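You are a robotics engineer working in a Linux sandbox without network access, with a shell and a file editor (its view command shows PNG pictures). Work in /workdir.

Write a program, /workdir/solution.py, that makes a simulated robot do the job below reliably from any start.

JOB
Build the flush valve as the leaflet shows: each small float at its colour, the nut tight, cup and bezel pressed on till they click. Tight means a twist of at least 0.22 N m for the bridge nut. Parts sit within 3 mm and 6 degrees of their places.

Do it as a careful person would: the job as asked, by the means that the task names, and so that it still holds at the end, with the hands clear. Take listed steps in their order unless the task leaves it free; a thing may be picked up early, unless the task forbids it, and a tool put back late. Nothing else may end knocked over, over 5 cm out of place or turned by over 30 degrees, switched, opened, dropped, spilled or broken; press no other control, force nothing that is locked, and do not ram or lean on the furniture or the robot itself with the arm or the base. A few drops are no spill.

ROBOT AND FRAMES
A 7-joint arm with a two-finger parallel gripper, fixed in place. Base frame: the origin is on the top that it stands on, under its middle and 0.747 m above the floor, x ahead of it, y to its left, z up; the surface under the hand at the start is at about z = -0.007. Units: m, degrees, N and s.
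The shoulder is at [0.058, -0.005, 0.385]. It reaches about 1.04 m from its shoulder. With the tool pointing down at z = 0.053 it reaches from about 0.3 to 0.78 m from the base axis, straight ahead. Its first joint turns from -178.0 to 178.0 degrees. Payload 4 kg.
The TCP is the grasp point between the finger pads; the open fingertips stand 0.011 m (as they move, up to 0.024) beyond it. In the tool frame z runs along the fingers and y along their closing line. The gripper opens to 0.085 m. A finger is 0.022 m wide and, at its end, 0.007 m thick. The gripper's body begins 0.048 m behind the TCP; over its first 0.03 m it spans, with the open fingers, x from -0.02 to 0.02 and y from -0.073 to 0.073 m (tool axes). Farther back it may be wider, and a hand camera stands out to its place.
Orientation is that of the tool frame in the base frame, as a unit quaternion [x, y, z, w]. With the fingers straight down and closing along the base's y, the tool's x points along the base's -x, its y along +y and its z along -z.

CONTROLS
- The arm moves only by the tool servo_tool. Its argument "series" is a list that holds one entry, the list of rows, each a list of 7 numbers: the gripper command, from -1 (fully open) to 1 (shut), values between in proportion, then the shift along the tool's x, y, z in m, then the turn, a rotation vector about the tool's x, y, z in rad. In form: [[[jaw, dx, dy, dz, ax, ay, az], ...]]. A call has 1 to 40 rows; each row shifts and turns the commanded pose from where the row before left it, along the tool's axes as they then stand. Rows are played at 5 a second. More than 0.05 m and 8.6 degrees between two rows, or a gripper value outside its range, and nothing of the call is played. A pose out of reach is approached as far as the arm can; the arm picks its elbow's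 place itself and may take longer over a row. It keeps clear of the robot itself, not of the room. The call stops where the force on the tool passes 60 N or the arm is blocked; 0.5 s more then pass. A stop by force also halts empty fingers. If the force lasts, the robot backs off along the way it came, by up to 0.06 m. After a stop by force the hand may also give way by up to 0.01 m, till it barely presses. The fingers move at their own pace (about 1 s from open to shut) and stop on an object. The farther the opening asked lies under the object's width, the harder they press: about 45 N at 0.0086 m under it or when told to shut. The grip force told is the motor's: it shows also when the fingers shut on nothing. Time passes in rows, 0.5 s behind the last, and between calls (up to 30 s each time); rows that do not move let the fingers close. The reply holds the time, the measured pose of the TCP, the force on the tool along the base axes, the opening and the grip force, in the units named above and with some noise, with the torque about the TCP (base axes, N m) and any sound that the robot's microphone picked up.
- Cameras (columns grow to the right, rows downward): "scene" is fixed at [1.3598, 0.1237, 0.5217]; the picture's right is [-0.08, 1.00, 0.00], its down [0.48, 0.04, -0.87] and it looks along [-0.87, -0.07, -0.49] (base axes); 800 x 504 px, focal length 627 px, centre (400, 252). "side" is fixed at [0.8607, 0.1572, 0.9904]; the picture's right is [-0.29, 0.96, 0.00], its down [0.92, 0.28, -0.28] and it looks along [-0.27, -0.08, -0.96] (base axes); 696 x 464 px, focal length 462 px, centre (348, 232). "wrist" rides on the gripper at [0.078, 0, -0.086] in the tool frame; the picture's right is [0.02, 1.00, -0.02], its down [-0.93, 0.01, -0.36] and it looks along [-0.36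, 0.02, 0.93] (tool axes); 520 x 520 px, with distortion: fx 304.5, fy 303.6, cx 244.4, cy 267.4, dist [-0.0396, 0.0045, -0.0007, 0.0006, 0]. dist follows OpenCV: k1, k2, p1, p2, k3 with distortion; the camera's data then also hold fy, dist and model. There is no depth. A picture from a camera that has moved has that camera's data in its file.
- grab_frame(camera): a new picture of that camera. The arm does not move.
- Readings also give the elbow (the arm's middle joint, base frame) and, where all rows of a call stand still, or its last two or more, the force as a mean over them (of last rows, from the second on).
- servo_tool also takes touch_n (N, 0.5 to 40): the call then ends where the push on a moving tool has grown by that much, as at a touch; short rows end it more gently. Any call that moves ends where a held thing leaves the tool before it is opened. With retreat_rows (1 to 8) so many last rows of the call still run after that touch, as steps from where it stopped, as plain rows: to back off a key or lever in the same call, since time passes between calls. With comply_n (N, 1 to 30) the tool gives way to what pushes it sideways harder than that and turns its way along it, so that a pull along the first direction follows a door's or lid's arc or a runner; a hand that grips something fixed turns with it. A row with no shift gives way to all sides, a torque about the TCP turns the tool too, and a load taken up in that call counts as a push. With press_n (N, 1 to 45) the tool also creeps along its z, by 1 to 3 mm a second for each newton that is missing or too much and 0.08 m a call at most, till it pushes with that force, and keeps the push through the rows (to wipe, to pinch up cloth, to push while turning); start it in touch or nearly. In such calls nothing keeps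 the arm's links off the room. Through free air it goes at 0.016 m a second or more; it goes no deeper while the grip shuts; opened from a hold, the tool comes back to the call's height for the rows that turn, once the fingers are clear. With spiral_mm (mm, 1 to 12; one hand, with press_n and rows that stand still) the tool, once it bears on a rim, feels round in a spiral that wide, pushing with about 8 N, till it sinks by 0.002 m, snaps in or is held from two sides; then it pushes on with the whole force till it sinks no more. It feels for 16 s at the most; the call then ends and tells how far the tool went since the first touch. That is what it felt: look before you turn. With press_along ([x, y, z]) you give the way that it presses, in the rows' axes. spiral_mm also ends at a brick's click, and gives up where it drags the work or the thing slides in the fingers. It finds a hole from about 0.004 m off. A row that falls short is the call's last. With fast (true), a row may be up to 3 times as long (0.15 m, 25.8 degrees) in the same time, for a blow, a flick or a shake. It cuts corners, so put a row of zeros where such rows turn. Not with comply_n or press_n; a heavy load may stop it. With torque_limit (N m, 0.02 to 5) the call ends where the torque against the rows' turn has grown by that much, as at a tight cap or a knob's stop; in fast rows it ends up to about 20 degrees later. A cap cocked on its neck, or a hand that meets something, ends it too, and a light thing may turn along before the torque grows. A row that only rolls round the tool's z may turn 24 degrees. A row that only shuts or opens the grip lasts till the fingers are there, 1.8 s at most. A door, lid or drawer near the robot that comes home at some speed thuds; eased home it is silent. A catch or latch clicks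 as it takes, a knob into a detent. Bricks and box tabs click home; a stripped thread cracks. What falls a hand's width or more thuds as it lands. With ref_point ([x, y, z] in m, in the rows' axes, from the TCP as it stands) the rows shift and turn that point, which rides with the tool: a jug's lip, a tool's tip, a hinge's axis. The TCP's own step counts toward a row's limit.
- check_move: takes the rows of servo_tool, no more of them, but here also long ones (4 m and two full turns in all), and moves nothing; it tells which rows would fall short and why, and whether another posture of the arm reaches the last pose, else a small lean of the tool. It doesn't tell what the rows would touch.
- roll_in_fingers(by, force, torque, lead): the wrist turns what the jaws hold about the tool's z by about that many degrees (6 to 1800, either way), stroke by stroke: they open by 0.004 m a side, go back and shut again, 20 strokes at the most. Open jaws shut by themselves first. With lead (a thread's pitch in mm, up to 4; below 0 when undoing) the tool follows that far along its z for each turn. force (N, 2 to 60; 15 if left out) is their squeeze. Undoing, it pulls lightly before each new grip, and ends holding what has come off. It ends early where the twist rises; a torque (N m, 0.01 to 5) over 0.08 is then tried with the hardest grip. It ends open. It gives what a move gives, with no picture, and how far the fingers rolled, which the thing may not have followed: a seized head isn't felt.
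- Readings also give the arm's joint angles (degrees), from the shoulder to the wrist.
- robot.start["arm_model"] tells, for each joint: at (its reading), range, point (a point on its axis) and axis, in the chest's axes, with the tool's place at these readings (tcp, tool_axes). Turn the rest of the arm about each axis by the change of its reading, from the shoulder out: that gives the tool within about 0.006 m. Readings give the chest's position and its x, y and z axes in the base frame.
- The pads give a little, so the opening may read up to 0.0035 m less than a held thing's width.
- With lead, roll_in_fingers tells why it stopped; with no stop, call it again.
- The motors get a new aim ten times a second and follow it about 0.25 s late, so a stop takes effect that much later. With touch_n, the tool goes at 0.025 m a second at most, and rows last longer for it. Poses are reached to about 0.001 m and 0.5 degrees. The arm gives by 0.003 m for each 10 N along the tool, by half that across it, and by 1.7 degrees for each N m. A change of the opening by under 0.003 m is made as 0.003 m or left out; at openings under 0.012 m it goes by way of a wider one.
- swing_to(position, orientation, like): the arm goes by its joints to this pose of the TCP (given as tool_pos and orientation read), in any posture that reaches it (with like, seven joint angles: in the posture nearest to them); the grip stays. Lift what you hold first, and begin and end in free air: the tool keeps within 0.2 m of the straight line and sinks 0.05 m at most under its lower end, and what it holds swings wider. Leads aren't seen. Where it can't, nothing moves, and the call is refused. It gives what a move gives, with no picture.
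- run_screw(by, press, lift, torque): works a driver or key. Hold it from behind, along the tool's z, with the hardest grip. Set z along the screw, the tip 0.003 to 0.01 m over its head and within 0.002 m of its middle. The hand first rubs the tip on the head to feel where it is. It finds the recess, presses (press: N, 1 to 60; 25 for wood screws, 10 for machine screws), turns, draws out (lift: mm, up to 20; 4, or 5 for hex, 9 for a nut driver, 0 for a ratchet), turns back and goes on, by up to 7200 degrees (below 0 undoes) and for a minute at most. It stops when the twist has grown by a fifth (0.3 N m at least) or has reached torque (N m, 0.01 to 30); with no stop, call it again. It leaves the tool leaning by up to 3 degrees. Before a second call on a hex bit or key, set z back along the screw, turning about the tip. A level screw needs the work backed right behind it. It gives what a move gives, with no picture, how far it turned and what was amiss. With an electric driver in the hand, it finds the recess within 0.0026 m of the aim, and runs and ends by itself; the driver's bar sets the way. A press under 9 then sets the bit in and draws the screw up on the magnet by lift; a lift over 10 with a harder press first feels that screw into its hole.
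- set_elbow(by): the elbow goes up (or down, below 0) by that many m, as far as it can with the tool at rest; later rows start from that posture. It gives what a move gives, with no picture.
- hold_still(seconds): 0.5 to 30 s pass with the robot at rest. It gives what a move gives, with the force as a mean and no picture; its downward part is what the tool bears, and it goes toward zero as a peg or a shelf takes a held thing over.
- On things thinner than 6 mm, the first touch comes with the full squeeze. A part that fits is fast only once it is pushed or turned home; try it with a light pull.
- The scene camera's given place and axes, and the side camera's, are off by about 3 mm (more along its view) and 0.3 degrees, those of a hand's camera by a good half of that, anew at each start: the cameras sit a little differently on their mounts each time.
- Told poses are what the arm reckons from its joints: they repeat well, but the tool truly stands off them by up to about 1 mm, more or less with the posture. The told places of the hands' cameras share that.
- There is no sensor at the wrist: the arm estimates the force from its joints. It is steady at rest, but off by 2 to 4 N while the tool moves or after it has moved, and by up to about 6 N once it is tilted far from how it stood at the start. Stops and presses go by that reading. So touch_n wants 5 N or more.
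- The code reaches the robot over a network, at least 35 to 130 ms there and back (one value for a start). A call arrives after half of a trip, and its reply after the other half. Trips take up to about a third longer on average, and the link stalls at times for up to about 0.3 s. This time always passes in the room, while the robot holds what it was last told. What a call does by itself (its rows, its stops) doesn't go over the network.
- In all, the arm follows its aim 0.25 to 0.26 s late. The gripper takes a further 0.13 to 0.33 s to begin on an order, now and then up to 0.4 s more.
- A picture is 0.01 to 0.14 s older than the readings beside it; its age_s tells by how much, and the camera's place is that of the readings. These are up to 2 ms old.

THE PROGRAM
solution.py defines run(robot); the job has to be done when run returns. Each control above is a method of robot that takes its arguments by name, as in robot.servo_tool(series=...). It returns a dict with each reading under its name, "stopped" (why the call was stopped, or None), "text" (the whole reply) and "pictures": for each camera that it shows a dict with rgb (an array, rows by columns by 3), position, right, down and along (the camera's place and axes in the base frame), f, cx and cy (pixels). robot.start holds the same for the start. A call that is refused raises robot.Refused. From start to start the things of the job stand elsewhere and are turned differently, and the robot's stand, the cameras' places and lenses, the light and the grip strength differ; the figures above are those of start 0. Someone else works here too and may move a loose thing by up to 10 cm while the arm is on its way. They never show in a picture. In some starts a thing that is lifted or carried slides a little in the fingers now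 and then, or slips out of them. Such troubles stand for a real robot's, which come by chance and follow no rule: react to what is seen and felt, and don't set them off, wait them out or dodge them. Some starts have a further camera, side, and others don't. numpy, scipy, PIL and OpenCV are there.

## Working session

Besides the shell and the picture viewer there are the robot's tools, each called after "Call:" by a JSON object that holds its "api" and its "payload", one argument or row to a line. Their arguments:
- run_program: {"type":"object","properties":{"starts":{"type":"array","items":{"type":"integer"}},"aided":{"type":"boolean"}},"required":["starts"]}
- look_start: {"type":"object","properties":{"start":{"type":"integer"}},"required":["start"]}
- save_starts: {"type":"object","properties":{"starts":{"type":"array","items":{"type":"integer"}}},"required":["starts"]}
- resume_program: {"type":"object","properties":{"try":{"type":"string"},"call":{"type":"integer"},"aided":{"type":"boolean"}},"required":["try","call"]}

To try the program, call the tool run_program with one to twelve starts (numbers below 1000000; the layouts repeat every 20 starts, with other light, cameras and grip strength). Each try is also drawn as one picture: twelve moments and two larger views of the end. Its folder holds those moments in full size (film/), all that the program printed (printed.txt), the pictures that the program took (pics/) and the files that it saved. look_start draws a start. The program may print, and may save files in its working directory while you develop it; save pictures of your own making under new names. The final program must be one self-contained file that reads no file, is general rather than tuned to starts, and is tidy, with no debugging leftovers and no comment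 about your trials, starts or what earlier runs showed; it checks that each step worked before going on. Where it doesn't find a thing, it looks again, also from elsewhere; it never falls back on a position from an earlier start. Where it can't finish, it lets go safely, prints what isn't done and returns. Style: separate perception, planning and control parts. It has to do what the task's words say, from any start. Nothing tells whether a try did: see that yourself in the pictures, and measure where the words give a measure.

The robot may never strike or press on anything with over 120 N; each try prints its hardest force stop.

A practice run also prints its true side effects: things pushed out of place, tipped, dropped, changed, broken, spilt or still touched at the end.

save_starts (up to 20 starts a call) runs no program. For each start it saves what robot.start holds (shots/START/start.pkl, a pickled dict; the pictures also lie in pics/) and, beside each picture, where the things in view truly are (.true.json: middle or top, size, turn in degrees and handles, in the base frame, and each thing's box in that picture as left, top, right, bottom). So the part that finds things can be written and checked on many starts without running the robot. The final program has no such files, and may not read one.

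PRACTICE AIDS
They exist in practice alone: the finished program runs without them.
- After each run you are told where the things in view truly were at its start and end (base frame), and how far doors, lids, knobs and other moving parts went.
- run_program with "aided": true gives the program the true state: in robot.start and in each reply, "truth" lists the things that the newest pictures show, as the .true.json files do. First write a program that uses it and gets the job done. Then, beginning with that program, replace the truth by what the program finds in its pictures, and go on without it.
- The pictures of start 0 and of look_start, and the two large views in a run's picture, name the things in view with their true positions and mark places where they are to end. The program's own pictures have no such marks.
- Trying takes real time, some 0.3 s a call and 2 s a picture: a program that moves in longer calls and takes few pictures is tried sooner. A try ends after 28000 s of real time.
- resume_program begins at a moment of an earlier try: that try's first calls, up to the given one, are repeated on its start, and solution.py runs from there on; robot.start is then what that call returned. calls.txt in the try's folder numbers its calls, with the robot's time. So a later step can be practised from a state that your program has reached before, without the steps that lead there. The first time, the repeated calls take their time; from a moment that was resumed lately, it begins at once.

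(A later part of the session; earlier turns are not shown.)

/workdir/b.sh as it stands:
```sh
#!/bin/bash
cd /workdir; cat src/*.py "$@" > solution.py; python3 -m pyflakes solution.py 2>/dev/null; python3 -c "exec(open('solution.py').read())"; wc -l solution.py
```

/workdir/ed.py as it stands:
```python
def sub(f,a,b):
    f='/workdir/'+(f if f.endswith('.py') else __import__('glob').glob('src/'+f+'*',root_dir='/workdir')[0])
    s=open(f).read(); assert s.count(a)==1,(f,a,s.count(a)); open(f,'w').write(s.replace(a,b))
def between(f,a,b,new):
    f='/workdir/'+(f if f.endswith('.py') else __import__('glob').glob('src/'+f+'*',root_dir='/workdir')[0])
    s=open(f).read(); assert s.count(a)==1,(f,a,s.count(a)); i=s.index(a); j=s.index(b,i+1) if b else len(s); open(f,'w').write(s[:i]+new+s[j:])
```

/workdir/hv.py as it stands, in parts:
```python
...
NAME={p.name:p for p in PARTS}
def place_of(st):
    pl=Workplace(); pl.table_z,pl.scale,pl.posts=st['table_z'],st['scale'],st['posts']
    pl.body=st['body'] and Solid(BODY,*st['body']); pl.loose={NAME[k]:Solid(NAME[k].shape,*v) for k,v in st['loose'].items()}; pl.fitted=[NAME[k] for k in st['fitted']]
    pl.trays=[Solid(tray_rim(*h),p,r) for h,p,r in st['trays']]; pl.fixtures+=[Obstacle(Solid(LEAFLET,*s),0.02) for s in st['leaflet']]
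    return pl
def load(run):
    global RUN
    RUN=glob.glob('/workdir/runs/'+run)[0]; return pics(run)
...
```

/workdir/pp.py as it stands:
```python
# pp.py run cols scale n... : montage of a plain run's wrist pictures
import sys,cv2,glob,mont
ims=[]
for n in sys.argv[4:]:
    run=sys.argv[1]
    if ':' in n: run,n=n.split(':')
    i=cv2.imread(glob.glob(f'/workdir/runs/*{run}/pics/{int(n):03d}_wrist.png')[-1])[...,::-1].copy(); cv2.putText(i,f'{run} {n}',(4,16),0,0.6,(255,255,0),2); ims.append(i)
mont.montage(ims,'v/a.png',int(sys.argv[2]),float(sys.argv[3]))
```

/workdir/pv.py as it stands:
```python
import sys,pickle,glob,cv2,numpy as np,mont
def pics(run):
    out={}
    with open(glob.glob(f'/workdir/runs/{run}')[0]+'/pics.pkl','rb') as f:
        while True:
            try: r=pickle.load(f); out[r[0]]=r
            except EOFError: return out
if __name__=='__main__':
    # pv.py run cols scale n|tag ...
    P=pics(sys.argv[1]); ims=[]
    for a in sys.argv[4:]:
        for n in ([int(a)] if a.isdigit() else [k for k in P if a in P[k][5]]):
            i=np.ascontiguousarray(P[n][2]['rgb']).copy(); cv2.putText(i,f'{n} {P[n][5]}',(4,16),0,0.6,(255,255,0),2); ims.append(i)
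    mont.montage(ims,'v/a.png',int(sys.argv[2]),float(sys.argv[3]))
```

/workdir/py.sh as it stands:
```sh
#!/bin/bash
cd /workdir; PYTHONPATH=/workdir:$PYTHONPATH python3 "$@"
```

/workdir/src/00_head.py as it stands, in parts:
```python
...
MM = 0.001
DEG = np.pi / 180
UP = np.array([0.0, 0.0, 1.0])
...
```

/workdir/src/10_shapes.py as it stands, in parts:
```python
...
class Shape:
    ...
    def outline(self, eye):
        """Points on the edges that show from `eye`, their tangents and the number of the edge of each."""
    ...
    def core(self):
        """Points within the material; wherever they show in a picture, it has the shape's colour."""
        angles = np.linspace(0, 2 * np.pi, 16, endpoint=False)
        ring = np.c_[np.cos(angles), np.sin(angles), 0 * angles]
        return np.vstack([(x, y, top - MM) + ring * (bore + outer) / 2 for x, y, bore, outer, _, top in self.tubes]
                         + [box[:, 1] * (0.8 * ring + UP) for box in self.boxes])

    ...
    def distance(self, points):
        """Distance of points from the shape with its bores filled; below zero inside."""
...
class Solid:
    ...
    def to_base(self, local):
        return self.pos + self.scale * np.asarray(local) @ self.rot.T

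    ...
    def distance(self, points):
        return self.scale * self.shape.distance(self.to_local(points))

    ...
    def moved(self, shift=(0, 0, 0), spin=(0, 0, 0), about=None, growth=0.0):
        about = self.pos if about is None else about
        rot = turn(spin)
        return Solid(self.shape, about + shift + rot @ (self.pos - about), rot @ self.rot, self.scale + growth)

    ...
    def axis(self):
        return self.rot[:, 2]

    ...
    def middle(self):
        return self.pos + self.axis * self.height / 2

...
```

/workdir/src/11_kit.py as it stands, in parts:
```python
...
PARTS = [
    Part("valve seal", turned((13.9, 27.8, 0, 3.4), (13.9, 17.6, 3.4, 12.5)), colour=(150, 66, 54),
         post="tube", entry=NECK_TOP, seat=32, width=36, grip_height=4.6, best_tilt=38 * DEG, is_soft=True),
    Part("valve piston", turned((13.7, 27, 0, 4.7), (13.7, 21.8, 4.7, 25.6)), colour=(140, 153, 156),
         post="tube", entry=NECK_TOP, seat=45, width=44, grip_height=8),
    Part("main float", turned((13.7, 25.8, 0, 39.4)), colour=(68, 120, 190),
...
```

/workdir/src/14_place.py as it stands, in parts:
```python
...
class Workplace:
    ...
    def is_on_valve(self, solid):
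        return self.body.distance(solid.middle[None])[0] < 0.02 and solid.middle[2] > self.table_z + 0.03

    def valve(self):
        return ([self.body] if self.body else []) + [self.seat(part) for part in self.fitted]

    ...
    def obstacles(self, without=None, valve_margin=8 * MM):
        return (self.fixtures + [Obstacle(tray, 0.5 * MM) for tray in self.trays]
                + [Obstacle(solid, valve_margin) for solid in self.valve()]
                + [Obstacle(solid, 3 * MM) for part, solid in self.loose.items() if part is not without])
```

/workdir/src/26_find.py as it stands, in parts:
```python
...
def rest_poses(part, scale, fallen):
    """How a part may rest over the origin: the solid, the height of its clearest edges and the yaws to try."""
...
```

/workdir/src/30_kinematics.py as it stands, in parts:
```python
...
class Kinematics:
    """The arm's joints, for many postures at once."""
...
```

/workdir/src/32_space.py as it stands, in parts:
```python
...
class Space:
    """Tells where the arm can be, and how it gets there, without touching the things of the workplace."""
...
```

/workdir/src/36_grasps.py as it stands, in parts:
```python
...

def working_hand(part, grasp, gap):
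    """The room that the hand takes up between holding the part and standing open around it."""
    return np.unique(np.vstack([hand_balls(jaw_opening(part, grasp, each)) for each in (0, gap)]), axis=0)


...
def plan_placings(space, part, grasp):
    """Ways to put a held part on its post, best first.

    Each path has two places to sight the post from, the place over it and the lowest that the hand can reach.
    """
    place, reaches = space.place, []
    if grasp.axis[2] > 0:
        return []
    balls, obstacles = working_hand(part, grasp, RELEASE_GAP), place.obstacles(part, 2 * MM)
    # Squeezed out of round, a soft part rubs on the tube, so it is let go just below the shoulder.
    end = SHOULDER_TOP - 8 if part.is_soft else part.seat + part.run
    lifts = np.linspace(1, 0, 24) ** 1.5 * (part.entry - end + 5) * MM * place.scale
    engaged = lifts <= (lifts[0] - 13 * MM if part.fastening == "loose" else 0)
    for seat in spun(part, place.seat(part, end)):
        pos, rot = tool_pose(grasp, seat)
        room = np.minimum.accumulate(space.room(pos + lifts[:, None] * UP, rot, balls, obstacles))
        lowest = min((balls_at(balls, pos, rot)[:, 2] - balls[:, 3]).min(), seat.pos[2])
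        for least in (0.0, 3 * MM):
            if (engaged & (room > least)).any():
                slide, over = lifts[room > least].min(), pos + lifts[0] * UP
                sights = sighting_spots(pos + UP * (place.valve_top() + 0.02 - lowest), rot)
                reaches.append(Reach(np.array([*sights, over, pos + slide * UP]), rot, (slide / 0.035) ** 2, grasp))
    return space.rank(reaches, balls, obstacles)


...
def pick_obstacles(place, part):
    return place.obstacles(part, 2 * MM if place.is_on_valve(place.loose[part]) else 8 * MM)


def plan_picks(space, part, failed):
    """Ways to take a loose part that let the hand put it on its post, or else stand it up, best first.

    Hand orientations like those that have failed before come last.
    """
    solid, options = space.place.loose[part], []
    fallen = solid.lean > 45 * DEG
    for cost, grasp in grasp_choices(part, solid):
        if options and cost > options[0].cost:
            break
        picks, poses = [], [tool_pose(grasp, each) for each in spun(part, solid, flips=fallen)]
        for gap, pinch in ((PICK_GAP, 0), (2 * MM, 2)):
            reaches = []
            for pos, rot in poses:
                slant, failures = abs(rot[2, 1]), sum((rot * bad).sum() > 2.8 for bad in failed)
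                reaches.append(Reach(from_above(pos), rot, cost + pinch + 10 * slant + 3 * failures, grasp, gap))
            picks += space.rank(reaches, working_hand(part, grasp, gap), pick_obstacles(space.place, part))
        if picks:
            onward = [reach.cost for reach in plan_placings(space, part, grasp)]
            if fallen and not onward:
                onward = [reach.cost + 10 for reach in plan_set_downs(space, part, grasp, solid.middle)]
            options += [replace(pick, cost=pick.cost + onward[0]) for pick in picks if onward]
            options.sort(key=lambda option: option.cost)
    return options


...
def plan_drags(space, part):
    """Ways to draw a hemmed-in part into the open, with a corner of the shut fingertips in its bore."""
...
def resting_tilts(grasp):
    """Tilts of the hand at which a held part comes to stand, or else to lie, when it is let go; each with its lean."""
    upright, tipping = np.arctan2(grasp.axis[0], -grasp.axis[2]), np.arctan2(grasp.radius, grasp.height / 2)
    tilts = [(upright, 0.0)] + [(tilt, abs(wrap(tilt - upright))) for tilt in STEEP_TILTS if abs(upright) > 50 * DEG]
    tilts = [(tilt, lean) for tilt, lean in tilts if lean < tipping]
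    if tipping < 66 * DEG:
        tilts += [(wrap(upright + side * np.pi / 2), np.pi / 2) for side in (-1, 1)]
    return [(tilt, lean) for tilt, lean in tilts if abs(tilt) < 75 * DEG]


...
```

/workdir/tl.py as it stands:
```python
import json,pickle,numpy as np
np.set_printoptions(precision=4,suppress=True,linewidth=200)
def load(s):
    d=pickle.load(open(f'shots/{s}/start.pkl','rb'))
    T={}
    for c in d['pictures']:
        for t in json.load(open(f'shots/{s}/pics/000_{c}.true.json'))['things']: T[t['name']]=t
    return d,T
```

View /workdir/v/a.png

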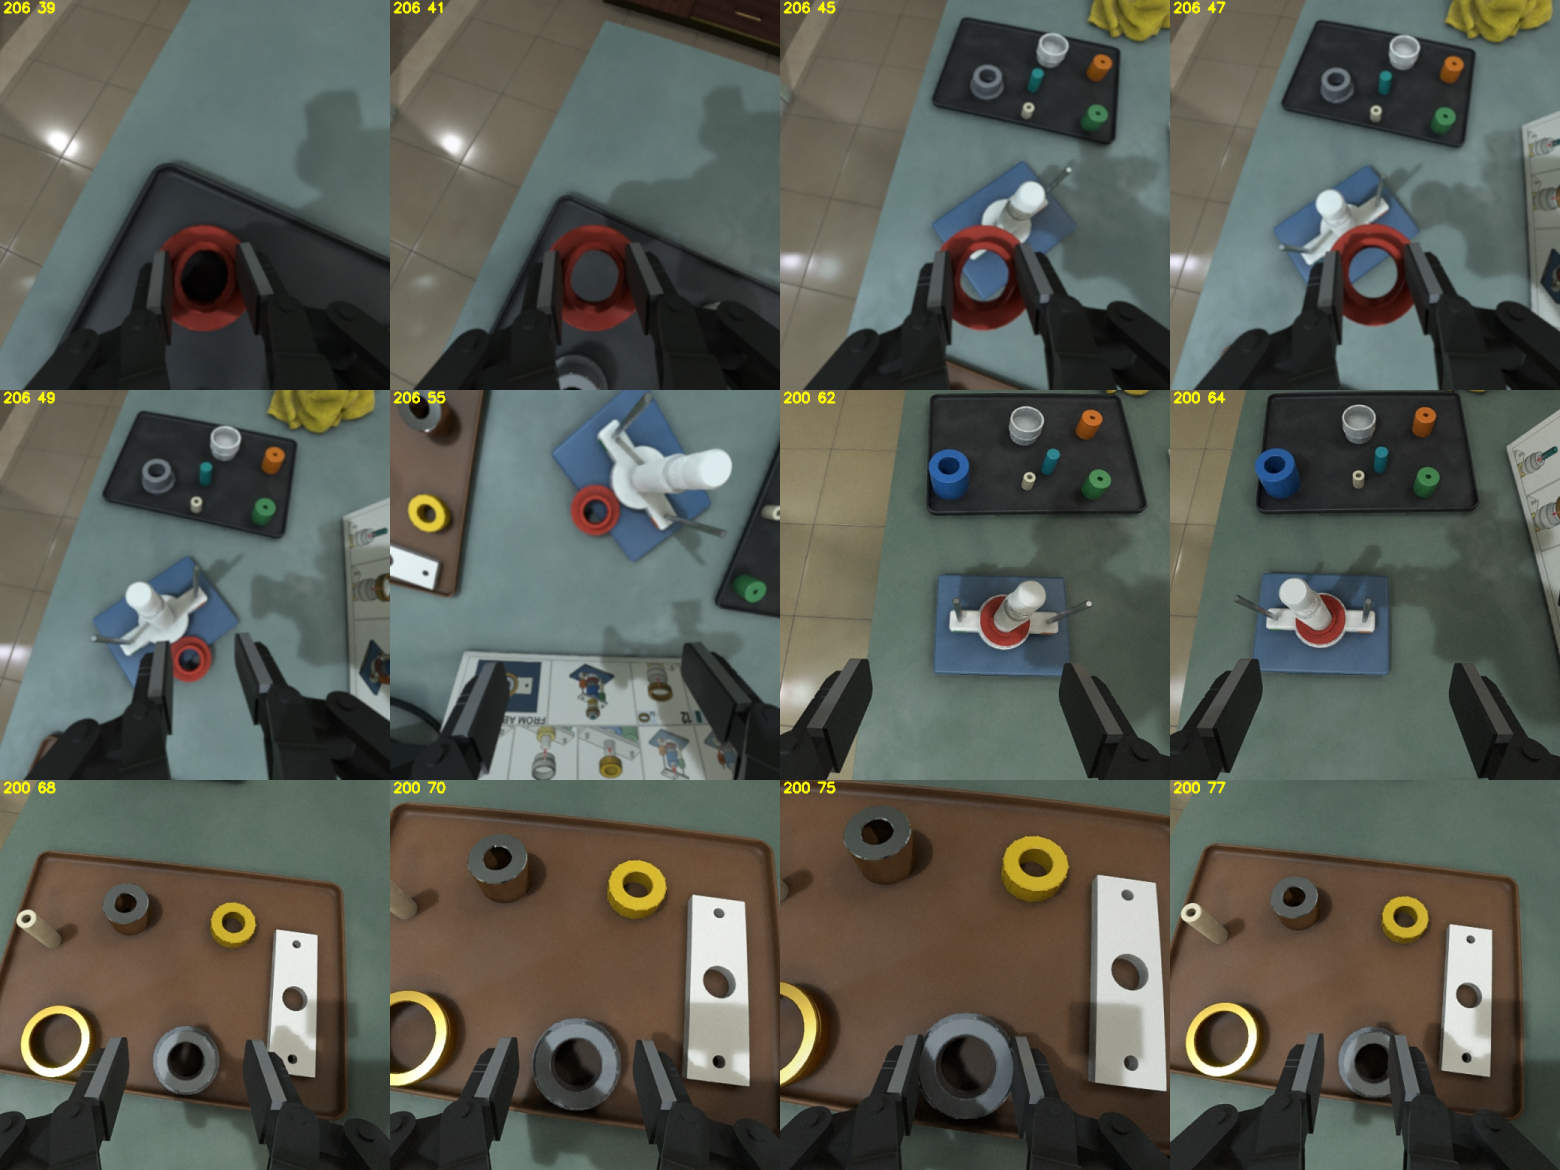

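```bash
cd /workdir && ./py.sh pp.py 200 4 0.75 493 495 497 500; sed -n 1,57p src/26_find.py; sed -n 98,252p src/26_find.py
```

```text
FOUND, BODY_SHOWN, STILL_THERE = 0.62, 0.55, 0.45
REACH_AREA = (-0.35, -1.05), (1.1, 1.05)
WIDE_REACHES = (6, 5, 4, 3, 2, 1.5)
FIXED_CAMERA_ERROR = 18 * MM


def half_turn(step):
    return np.arange(0, 180, step) * DEG


def colour_doubt(solid, colour, pictures, others=()):
    """How much (from 0 up) the solid's colour in the pictures speaks against its being the thing of that colour."""
    core = solid.to_base(solid.shape.core())
    seen = np.vstack([picture.colours(picture.project(core[picture.shows(core, others)])) for picture in pictures])
    angle = np.arccos(min(unit(np.median(seen, 0) + 8) @ unit(np.add(colour, 8.0)), 1)) if len(seen) else 0.0
    return max(angle - 13 * DEG, angle / 20) / (20 * DEG)


def share_in_view(solid, pictures, others=()):
    core = solid.to_base(solid.shape.core())
    return max(picture.shows(core, others, border=8).mean() for picture in pictures)


def refine(solid, pictures, others=(), across=2 * MM, height=0.5 * MM, lean=0.0, growth=0.0, reaches=(4, 3, 2, 1.5)):
    """The solid moved to where the pictures show it, within the given freedoms, and the fit."""
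    yaw = 3 * DEG if len(solid.shape.boxes) or abs(solid.axis[2]) < 0.9 else 0.0

    def place(values, _=None):
        return solid.moved(values[:3], values[3:6], solid.middle, values[6])

    fit = fit_edges(place, [across, across, height, lean, lean, yaw, growth], pictures, others, reaches)
    return place(fit.values), fit


def likeness(part, solid, pictures, others=()):
    """How well (up to 1) the pictures show the part at the solid's place; each of them may be a little off."""
    fits = [refine(solid, [picture], others, 0.5 * MM, 0.0, reaches=(2, 1.5))[1] for picture in pictures]
    support = sum(fit.support * fit.shown for fit in fits) / max(sum(fit.shown for fit in fits), 1)
    return support - colour_doubt(solid, part.colour, pictures, others)


def best_shift(solid, pictures, shifts, others=()):
    return solid.moved(shifts[sum(edge_scores(solid, picture, shifts, others) for picture in pictures).argmax()])


def paper_contrast(picture, poses, border, outward, margin):
    """For each pose (x, y, yaw) of a border, how much whiter the picture is just inside it than just outside."""
    whiteness = np.log(cv2.morphologyEx(picture.smooth.min(-1), cv2.MORPH_CLOSE, np.ones((11, 11))) + 10)
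    margin = margin if picture.hand else max(margin, FIXED_CAMERA_ERROR)
    shifts, rots = (poses * FLAT)[:, None], turns_about(UP, -poses[:, 2])
    inner, outer = (picture.project((border + side * margin * outward) @ rots + shifts) for side in (-1, 1))
    steps = np.clip((sample(whiteness, inner) - sample(whiteness, outer)) / 0.3, -1, 1) - 0.3
    return (steps * sample(picture.clear, inner) * sample(picture.clear, outer)).mean(1)


    """The valve's body, or None. When it is first found, its size and the table's height are measured too."""
    known = place.body is not None
    view = TopView(pictures, area, place.table_z + PLATE.height, 3 * MM)
    guesses = [guess for scale in ([place.scale] if known else [0.93, 0.98, 1.03, 1.08])
               for guess in view.search(Solid(PLATE, UP * place.table_z, scale=scale), half_turn(4), 4)]
    guesses.sort(key=lambda guess: colour_doubt(guess[0], PLATE_COLOUR, pictures) - guess[1])
    best, best_support = None, BODY_SHOWN if known else STILL_THERE
    for plate, _ in guesses[:4]:
        body = replace(plate, shape=BODY)
        if known and body.rot[:, 0] @ place.body.rot[:, 0] < 0:
            body = body.moved(spin=UP * np.pi)
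        fitted, freedom = place.with_body(body).valve()[1:], {} if known else {"height": 5 * MM, "growth": 0.03}
        body = best_shift(body, pictures, grid(6 * MM, MM), fitted)
        body, fit = refine(body, pictures, fitted, 4 * MM, reaches=WIDE_REACHES, **freedom)
        if fit.support > best_support:
            best, best_support = body, fit.support
    return best


def read_marks(body, picture):
    """How much redder the mark at the body's +x end is than the one at its -x end; 0 where they don't show."""
    xs, zs = (ticks.ravel() for ticks in np.meshgrid(np.linspace(-5, 5, 5), np.linspace(21, 27, 4)))
    side, redness = np.sign(body.to_local(picture.eye)[1]), []
    for end in (-ROD_OFFSET, ROD_OFFSET):
        patch = body.to_base(np.c_[end + xs, 0 * xs + 12 * side, zs] * MM)
        if not picture.shows(patch).all():
            return 0.0
        red, green, _ = picture.colours(picture.project(patch)).mean(0)
        redness.append((red - green) / (red + green))
    return redness[1] - redness[0]


def rest_poses(part, scale, fallen):
    """How a part may rest over the origin: the solid, the height of its clearest edges and the yaws to try."""
    upright = Solid(part.shape, np.zeros(3), scale=scale)
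    poses = [(upright, upright.height, [0.0] if part.is_round else half_turn(4))]
    if fallen and part.is_round:
        lying = upright.moved(UP * upright.radius - upright.middle, (0, np.pi / 2, 0), upright.middle)
        poses.append((lying, upright.radius, half_turn(10)))
        if not part.fits_either_way_up:
            poses.append((lying, upright.radius, half_turn(10) + np.pi))
            poses.append((upright.upside_down(), upright.height, [0.0]))
    return poses


def propped(guess, pictures, others):
    """Places near a guess where the part may lean or lie on something."""
    shifts, starts = grid(7 * MM, MM), []
    for spin, lift in product(grid(30 * DEG, 15 * DEG), (0, 8 * MM)):
        solid = guess.moved(spin=spin, about=guess.middle)
        solid = solid.moved(UP * (solid.highest - guess.highest + lift))
        scores = sum(edge_scores(solid, picture, shifts) for picture in pictures)
        starts.append((scores.max(), solid.moved(shifts[scores.argmax()])))
    best = sorted(starts, key=lambda start: -start[0])[:3]
    return [refine(solid, pictures, others, 3 * MM, 4 * MM, 8 * DEG, reaches=WIDE_REACHES)[0] for _, solid in best]


def part_sightings(part, pictures, place, area, others, fallen):
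    """Places in the area where the part seems to rest, each with its merit."""
    level = place.table_z + TRAY_FLOOR / 2
    count, least_score = (8, 0.2) if fallen else (3, 0.45)
    for pose, height, yaws in rest_poses(part, place.scale, fallen):
        view = TopView(pictures, area, level + height, 1.2 * MM)
        for guess, score in view.search(pose.moved(UP * level), yaws, count):
            guess = guess.moved(UP * (place.ground(guess.middle) - level))
            if score < least_score or colour_doubt(guess, part.colour, pictures) > 0.4:
                continue
            if any(overlap(guess.moved(UP * fallen * 10 * MM), other) for other in others):
                continue
            solid, fit = refine(best_shift(guess, pictures, grid(4 * MM, 0.8 * MM), others), pictures, others)
            leaning = propped(guess, pictures, others) if fallen and fit.support < 0.75 else []
            for each in (solid, *leaning):
                if share_in_view(each, pictures, others) > 0.5:
                    yield likeness(part, each, pictures, others) - 0.08 * (each is not solid), each


def overlap(solid, other):
    """Whether two things can't both be where they are said to be."""
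    return other.distance(np.linspace(solid.pos, solid.top, 7)[1:-1]).min() < 1.5 * MM


def update_parts(place, pictures, area, parts, fallen=()):
    """Brings the places of the loose parts up to date; those in `fallen` are looked for on any face."""
    confirmed = {}
    for part, solid in list(place.loose.items()):
        others = place.valve() + [other for other in place.loose.values() if other is not solid]
        if share_in_view(solid, pictures, others) > 0.8:
            solid, _ = refine(solid, pictures, others, height=0.2 * MM)
            if likeness(part, solid, pictures, others) > STILL_THERE:
                confirmed[part] = solid
            else:
                place.last_seen[part] = place.loose.pop(part).middle
    others = place.valve() + list(confirmed.values())
    sightings = [(*sighting, part) for part in parts if part not in confirmed
                 for sighting in part_sightings(part, pictures, place, area, others, part in fallen)]
    for merit, solid, part in sorted(sightings, key=lambda sighting: -sighting[0]):
        if merit > FOUND and part not in confirmed and not any(overlap(solid, other) for other in confirmed.values()):
            confirmed[part] = solid
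    place.loose.update(confirmed)
    return confirmed


def measure_body(place, pictures):
    """The body where nearby pictures show it, and the fit.

    The camera is known best near the fingers, so a small turn of the whole view about them is fitted along.
    """
    def placed(values):
        return place.body.moved(values[:3], UP * values[3])

    def seen(values, picture):
        return placed(values).moved(spin=values[4:], about=picture.hand.pos)

    spread = [2 * MM, 2 * MM, 0.3 * MM, 1.5 * DEG] + [0.05 * DEG] * 3
    fit = fit_edges(seen, spread, pictures, place.valve()[1:], WIDE_REACHES)
    return placed(fit.values), fit


def gauge_body(body, pictures):
    """The body with its size and height, and the turn about the TCP (tool frame) with which the camera shows it."""
    def placed(values):
        return body.moved(values[:3], UP * values[3], growth=values[4])

    def seen(values, picture):
        return placed(values).moved(spin=picture.hand.rot @ values[5:], about=picture.hand.pos)

    pictures = [picture for picture in pictures if share_in_view(body, [picture]) > 0.5
                and refine(body, [picture], across=0.5 * MM)[1].support > BODY_SHOWN]
    fit = fit_edges(seen, [2 * MM] * 3 + [DEG, 0.01] + [0.15 * DEG] * 3, pictures, reaches=WIDE_REACHES)
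    return placed(fit.values), fit.values[5:]


def find_in_grip(part, solid, picture):
    """The part as the fingers have closed on it, or None. They centre it, and may squeeze a soft one aside."""
    closing = picture.hand.rot[:, 1]
    solid = solid.moved(closing * ((picture.hand.pos - solid.middle) @ closing))
    if part.is_soft:
        solid = best_shift(solid, [picture], grid(4 * MM, 0.4 * MM))
    solid, fit = refine(solid, [picture], across=MM, height=0.0)
    return solid if fit.support - colour_doubt(solid, part.colour, [picture]) > 0.2 else None


def find_on_post(part, pictures, place):
    """The part where it sits on its post, be that at its seat or stuck higher up, and the fit."""
    place.move_body(measure_body(place, pictures)[0])
    others = [place.seat(other) for other in place.fitted if other is not part] + [place.body]
    guesses = [place.seat(part, height) for height in np.arange(part.seat, part.entry + 3, 2.0)]
    shifts = grid(1.6 * MM, 0.8 * MM)
    guesses.sort(key=lambda guess: sum(edge_scores(guess, picture, shifts, others) for picture in pictures).max())
    found = [refine(place.seat(part), pictures, others, MM, MM, 0.5 * DEG)]
    for guess in guesses[-3:]:
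        solid, fit = refine(guess, pictures, others, 2 * MM, 3 * MM, 6 * DEG, reaches=WIDE_REACHES * 2)
        found.append((solid, replace(fit, support=0.85 * fit.support)))
    return max(found, key=lambda each: each[1].support)
```

View /workdir/v/a.png

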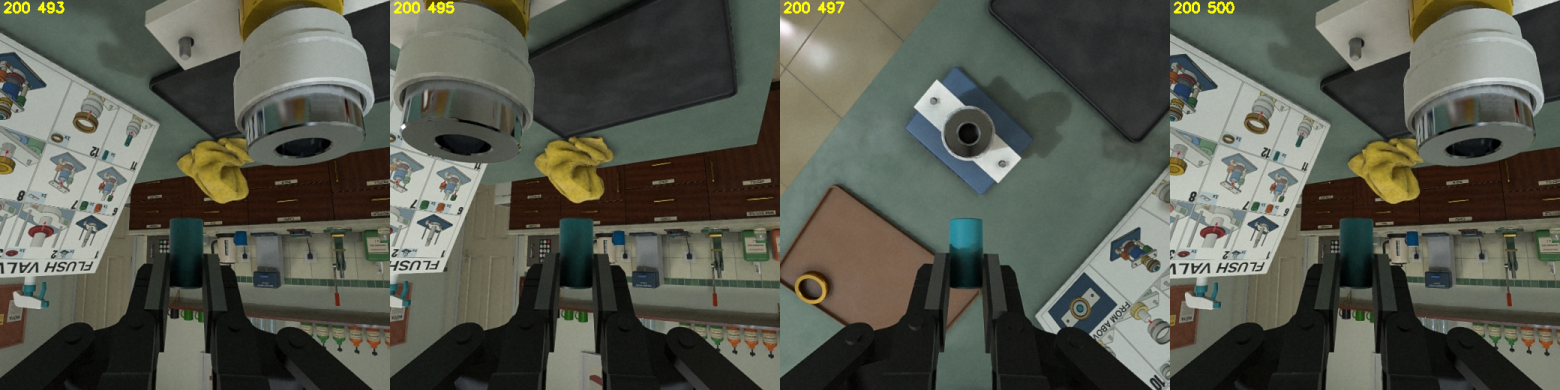

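```bash
cd /workdir && ./py.sh pp.py 200 4 0.7 362 365 367 370 441 443 446 448 474 476 481 483
```

```text
(no output)
```

View /workdir/v/a.png

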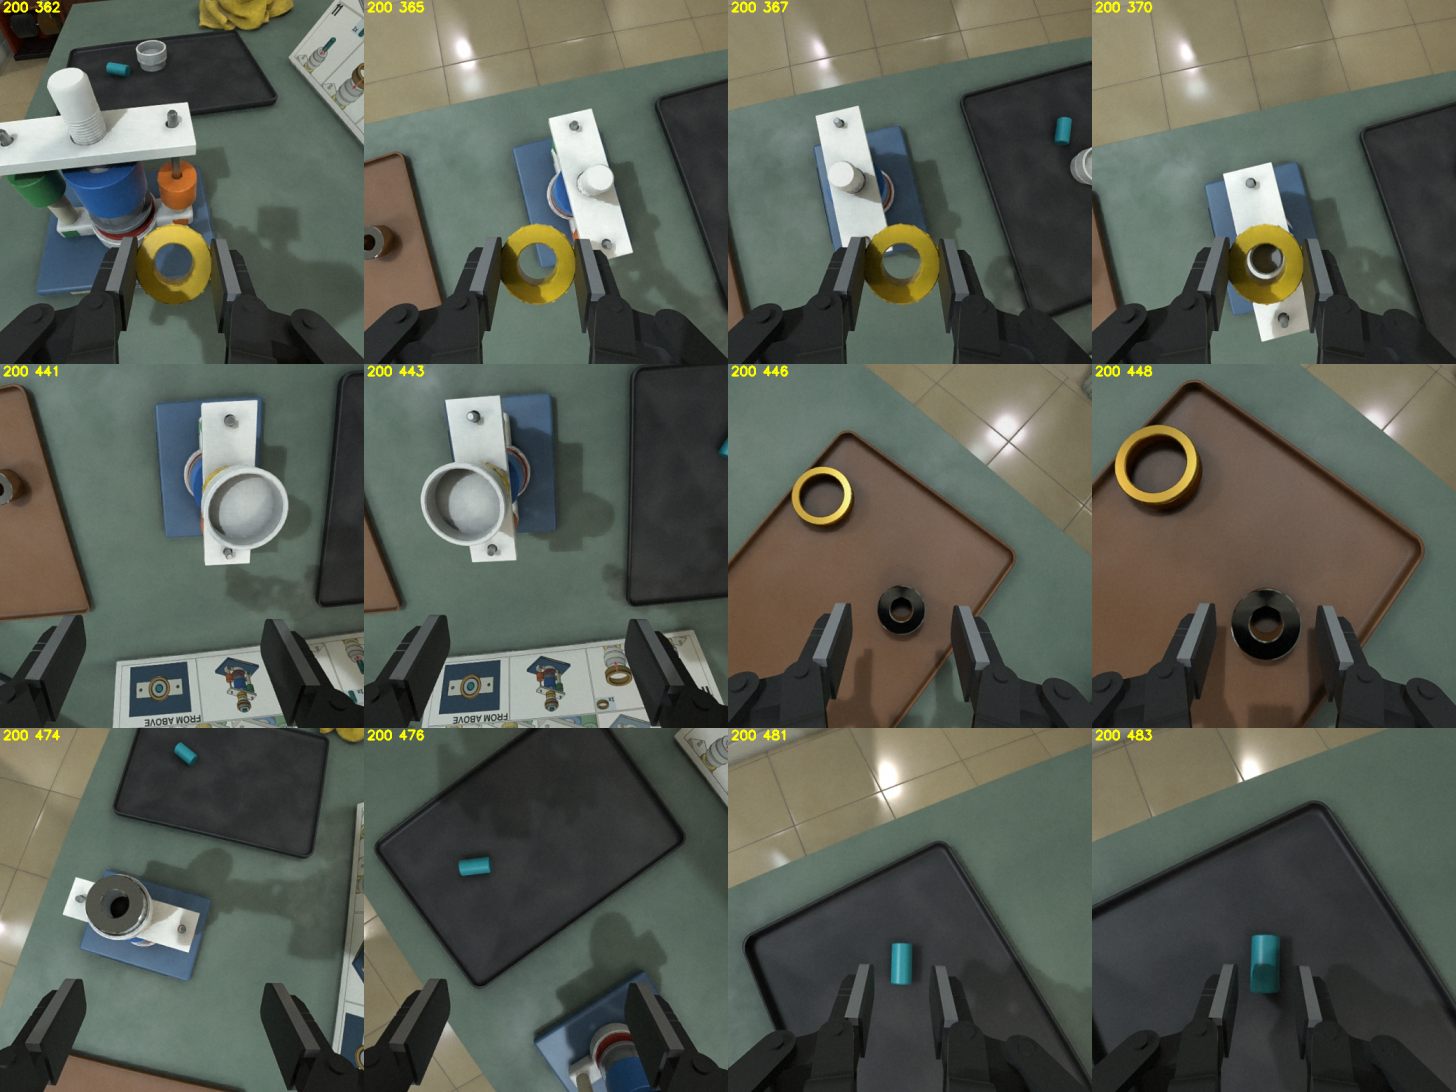

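```bash
cd /workdir && ./py.sh pp.py 200 4 0.7 121 124 137 159 162 166 168 171 229 264 273 276
```

```text
(no output)
```

View /workdir/v/a.png

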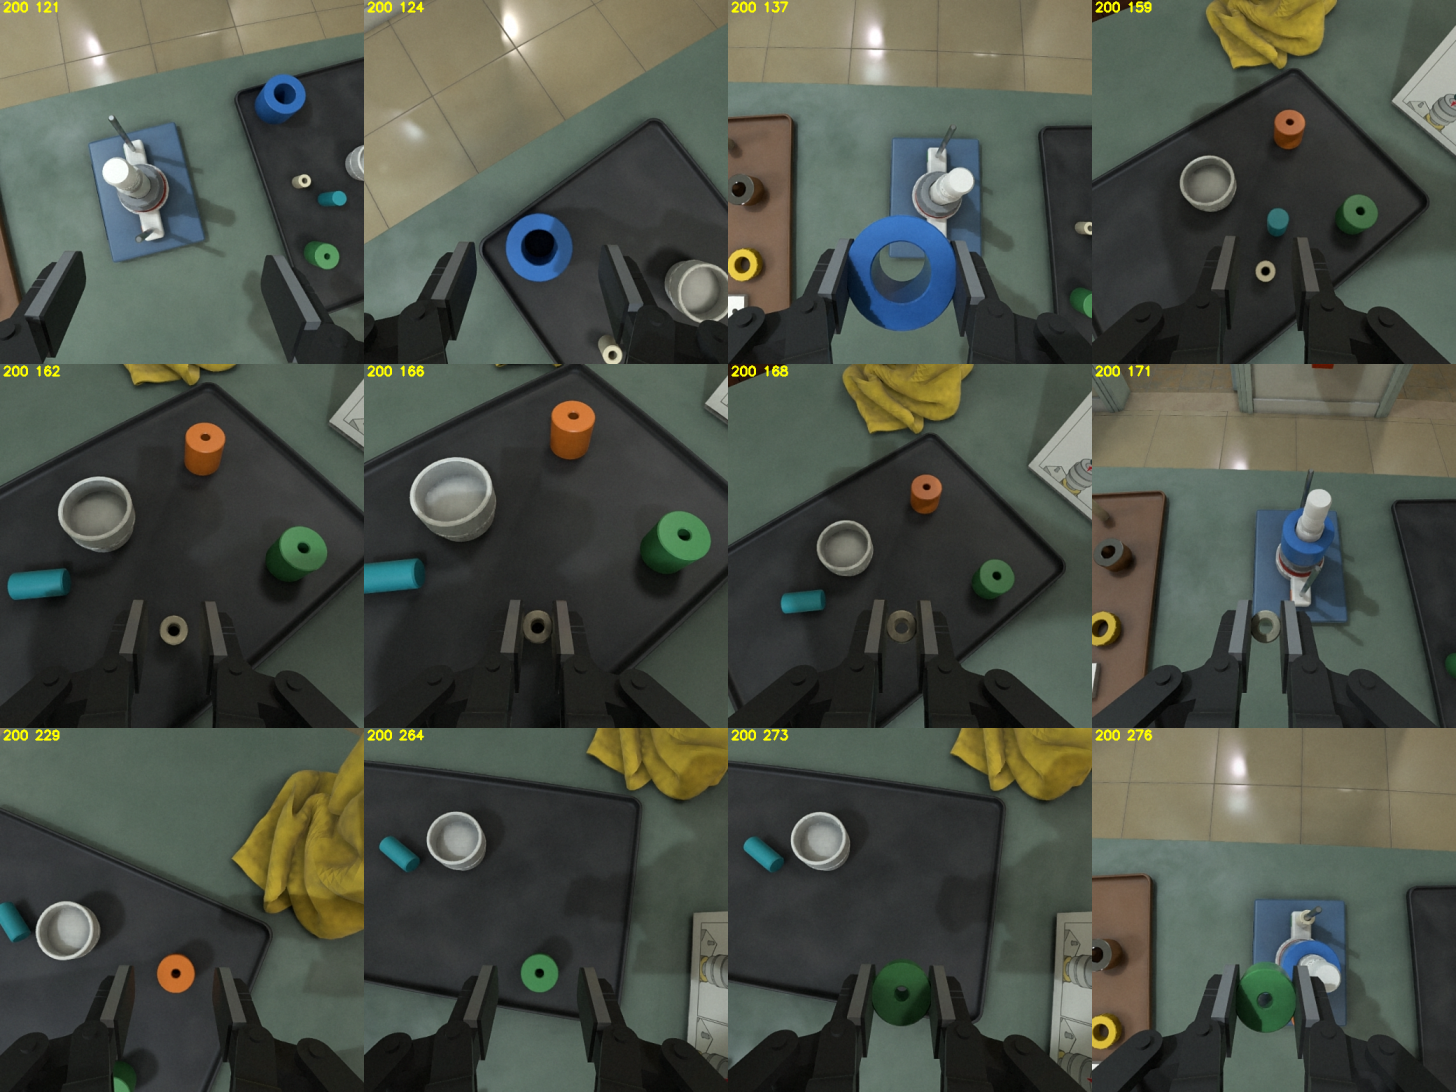

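```bash
cd /workdir && cat xdrop.py; echo ----; cat xn.py; echo ----; cat dv.py | head -30; ls *.py | tr '\n' ' '; nproc; cat src/10_shapes.py | sed -n '/^class Solid/,$p' | grep -n "def \|property" | tr '\n' ' '
```

```text
_put = Fitter.put; _dropped = set(); _rng = [None]
def put(self, part):
    if part not in _dropped and PARTS.index(part) in DROP:
        _dropped.add(part); arm = self.arm
        _rng[0] = _rng[0] or np.random.default_rng(int(self.place.scale * 1e6) % 100000)
        rng = _rng[0]; p0, r0, jaw = arm.aim_pos, arm.aim_rot, arm.jaw
        tilt = np.arcsin(r0[2, 0])
        rot = turn(r0[:, 1] * rng.uniform(15, 50) * DEG * (1 if tilt < 5 * DEG else -1)) @ r0
        if abs(np.arcsin(rot[2, 0])) > 52 * DEG: rot = r0 @ rot.T @ r0
        arm.move(p0 - UP * rng.uniform(0.0, 0.03), rot); arm.grip(FULL_OPENING); arm.jaw = jaw; arm.play([[0] * 6]); arm.move(p0, r0)
        try: self.pilot.look()
        finally:
            t = TRUTH[part.name]; print('DROP', part.name, 'tilt', t['tilt'], 'moved %.0f' % (level_distance(t['centre'], self.taken_from) / MM), _n[0])
    return _put(self, part)
Fitter.put = put
_fit3 = Fitter.fit
def fit3(self, part):
    try: _fit3(self, part)
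    except StepFailed as e:
        print('GAVE UP', part.name, e)
        if self.pilot.hold: self.set_down()
        if part not in self.place.fitted: self.place.fitted.append(part)
        raise
Fitter.fit = fit3
----
_fit2 = Fitter.fit
def fit2(self, part):
    if PARTS.index(part) >= NPARTS: raise StepFailed('test over')
    _fit2(self, part)
Fitter.fit = fit2
----
import glob,pickle,mont
from tl import *
for _f in sorted(glob.glob('/workdir/src/*.py')): exec(compile(open(_f).read(),_f,'exec'))
def overlay(P,solids,c=None,r=60,out=400,others=(),gamma=1.0):
    if c is None: c=P.project(solids[0].middle)
    c=np.array(c,float); k=out/(2*r)
    M=np.array([[k,0,out/2-c[0]*k],[0,k,out/2-c[1]*k]])
    im=cv2.warpAffine(P.rgb,M,(out,out),flags=cv2.INTER_CUBIC)
    if gamma!=1: im=(255*(im/255)**gamma).astype(np.uint8)
    for s in solids:
        _,_,px,n,w=visible_edges(s,P,others)
        for u,ww in zip(px,w):
            cv2.circle(im,tuple(np.round((M@np.r_[u,1])*16).astype(int)),14,(255,0,255) if ww>0.3 else (0,255,255),-1,cv2.LINE_AA,4)
    return im
c1.py c2.py c3.py c4.py c5.py c6.py cand_044.py d1.py d2.py d3.py d4.py d5.py data.py dbg.py dv.py e1.py e2.py e3.py e4.py e5.py e6.py ed.py g1.py g2.py g3.py g4.py g5.py g6.py g7.py h0.py h1.py h2.py hl.py hv.py k1.py k10.py k2.py k3.py k4.py k5.py k6.py k7.py k8.py k9.py l1.py l2.py l3.py lint.py mont.py mp.py p1.py p2.py pp.py pv.py r1.py r2.py rs.py solution.py tl.py truthplace.py xbez.py xdrop.py xflip.py xhold.py xhook.py xlib.py xn.py xt.py z1.py 2
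8:    def to_base(self, local): 11:    def to_local(self, points): 14:    def hides(self, points, eye): 17:    def distance(self, points): 20:    def bounds(self, margin): 24:    def moved(self, shift=(0, 0, 0), spin=(0, 0, 0), about=None, growth=0.0): 29:    def upside_down(self): 32:    def carried_by(self, pos, rot): 36:    def seen_from(self, pos, rot): 40:    @property 41:    def height(self): 44:    @property 45:    def radius(self): 48:    @property 49:    def axis(self): 52:    @property 53:    def middle(self): 56:    @property 57:    def top(self): 60:    @property 61:    def lean(self): 65:    @property 66:    def highest(self): 69:    @property 70:    def yaw(self): 
```

```bash
cd /workdir && python3 - <<'E'
from ed import *
sub('36','''def working_hand(''','''def upright_tilt(grasp):
    """The tilt of the hand at which what it holds is upright."""
    return np.arctan2(grasp.axis[0], -grasp.axis[2])


def working_hand(''')
sub('36','''    Each path has two places to sight the post from, the place over it and the lowest that the hand can reach.
    """
    place, reaches = space.place, []
    if grasp.axis[2] > 0:
        return []
''','''    Each path has two places to sight the post from, the place over it and the lowest that the hand can reach.
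    A hand that leans far back has none, since its camera would not see the valve's body.
    """
    place, reaches = space.place, []
    if not -25 * DEG < upright_tilt(grasp) < 90 * DEG:
        return []
''')
sub('36','upright, tipping = np.arctan2(grasp.axis[0], -grasp.axis[2]), np','upright, tipping = upright_tilt(grasp), np')
sub('36','''    return place.obstacles(part, 2 * MM if place.is_on_valve(place.loose[part]) else 8 * MM)
''','''    solid = place.loose[part]
    by_valve = place.body.distance(solid.middle[None])[0] < solid.radius + 0.02
    return place.obstacles(part, MM if by_valve else 8 * MM)
''')
sub('36','if fallen and not onward:','if not onward:')
E
cat > m1.py <<'E'
import time
from hv import *
import hv
RUNS=sorted(glob.glob('/workdir/runs/036*')+glob.glob('/workdir/runs/039*'))
def stages():
    try: return pickle.load(open('/tmp/stages.pkl','rb'))
    except Exception: pass
    out={}
    for run in RUNS:
        R=load(run.split('/')[-1]); start=pickle.load(open(run+'/start.pkl','rb')); start={k:start[k] for k in ('arm_model','chest position','chest axes')}
        for p in PARTS:
            n=min(k for k in R if R[k][5]=='pick '+p.name); out[run[-11:],p.name]=(R[n][6],start)
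    pickle.dump(out,open('/tmp/stages.pkl','wb')); return out
ST=stages()
def sample_case(seed):
    rng=np.random.default_rng(seed); keys=list(ST); key=keys[rng.integers(len(keys))]; st,start=ST[key]; part=NAME[key[1]]; pl=place_of(st)
    poses=rest_poses(part,pl.scale,True); k=rng.integers(len(poses)); 
    if part.shape.height<16*MM and k in (1,2): k=0 if k==1 else 3
    pose=poses[k][0].moved(spin=UP*rng.uniform(0,7),about=np.zeros(3))
    while True:
        xy=rng.uniform(-1,1,2)*(0.11,0.095); on=abs(xy[0])<0.076 and abs(xy[1])<0.056
        s=pose.moved(pl.body.to_base((*xy,0.0162*on))); pts=np.vstack([s.to_base(s.shape.outline(UP)[0]),s.to_base(s.shape.core())])
        if min(v.distance(pts).min() for v in pl.valve()+pl.trays)>-0.1*MM: break
    pl.loose[part]=s
    return key,Space(Kinematics(start),pl),part,xy,on
if __name__=='__main__':
    for seed in range(int(sys.argv[1]),int(sys.argv[2])):
        key,sp,part,xy,on=sample_case(seed); t=time.process_time(); P=plan_picks(sp,part,[]); s=sp.place.loose[part]
        print(seed,key,'lean %.0f'%(s.lean/DEG),(xy/MM).round(),'plate' if on else 'table','cost %.1f tilt %.0f'%(P[0].cost,upright_tilt(P[0].grasp)/DEG) if P else 'DRAG' if plan_drags(sp,part) else 'NONE','%.0fs'%(time.process_time()-t),flush=True)
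E
./py.sh m1.py 0 3; (./py.sh m1.py 0 300 > m1.txt 2>&1 &) ; ./b.sh dbg.py
```

```text
0 ('039_start70', 'main float') lean 90 [-101.  -92.] table cost 6.7 tilt 70 2s
1 ('036_start65', 'bridge nut') lean 0 [-78.  85.] table cost 2.3 tilt 0 1s
2 ('039_start70', 'valve seal') lean 0 [-25.  90.] table cost 4.0 tilt 38 1s
2213 solution.py
```

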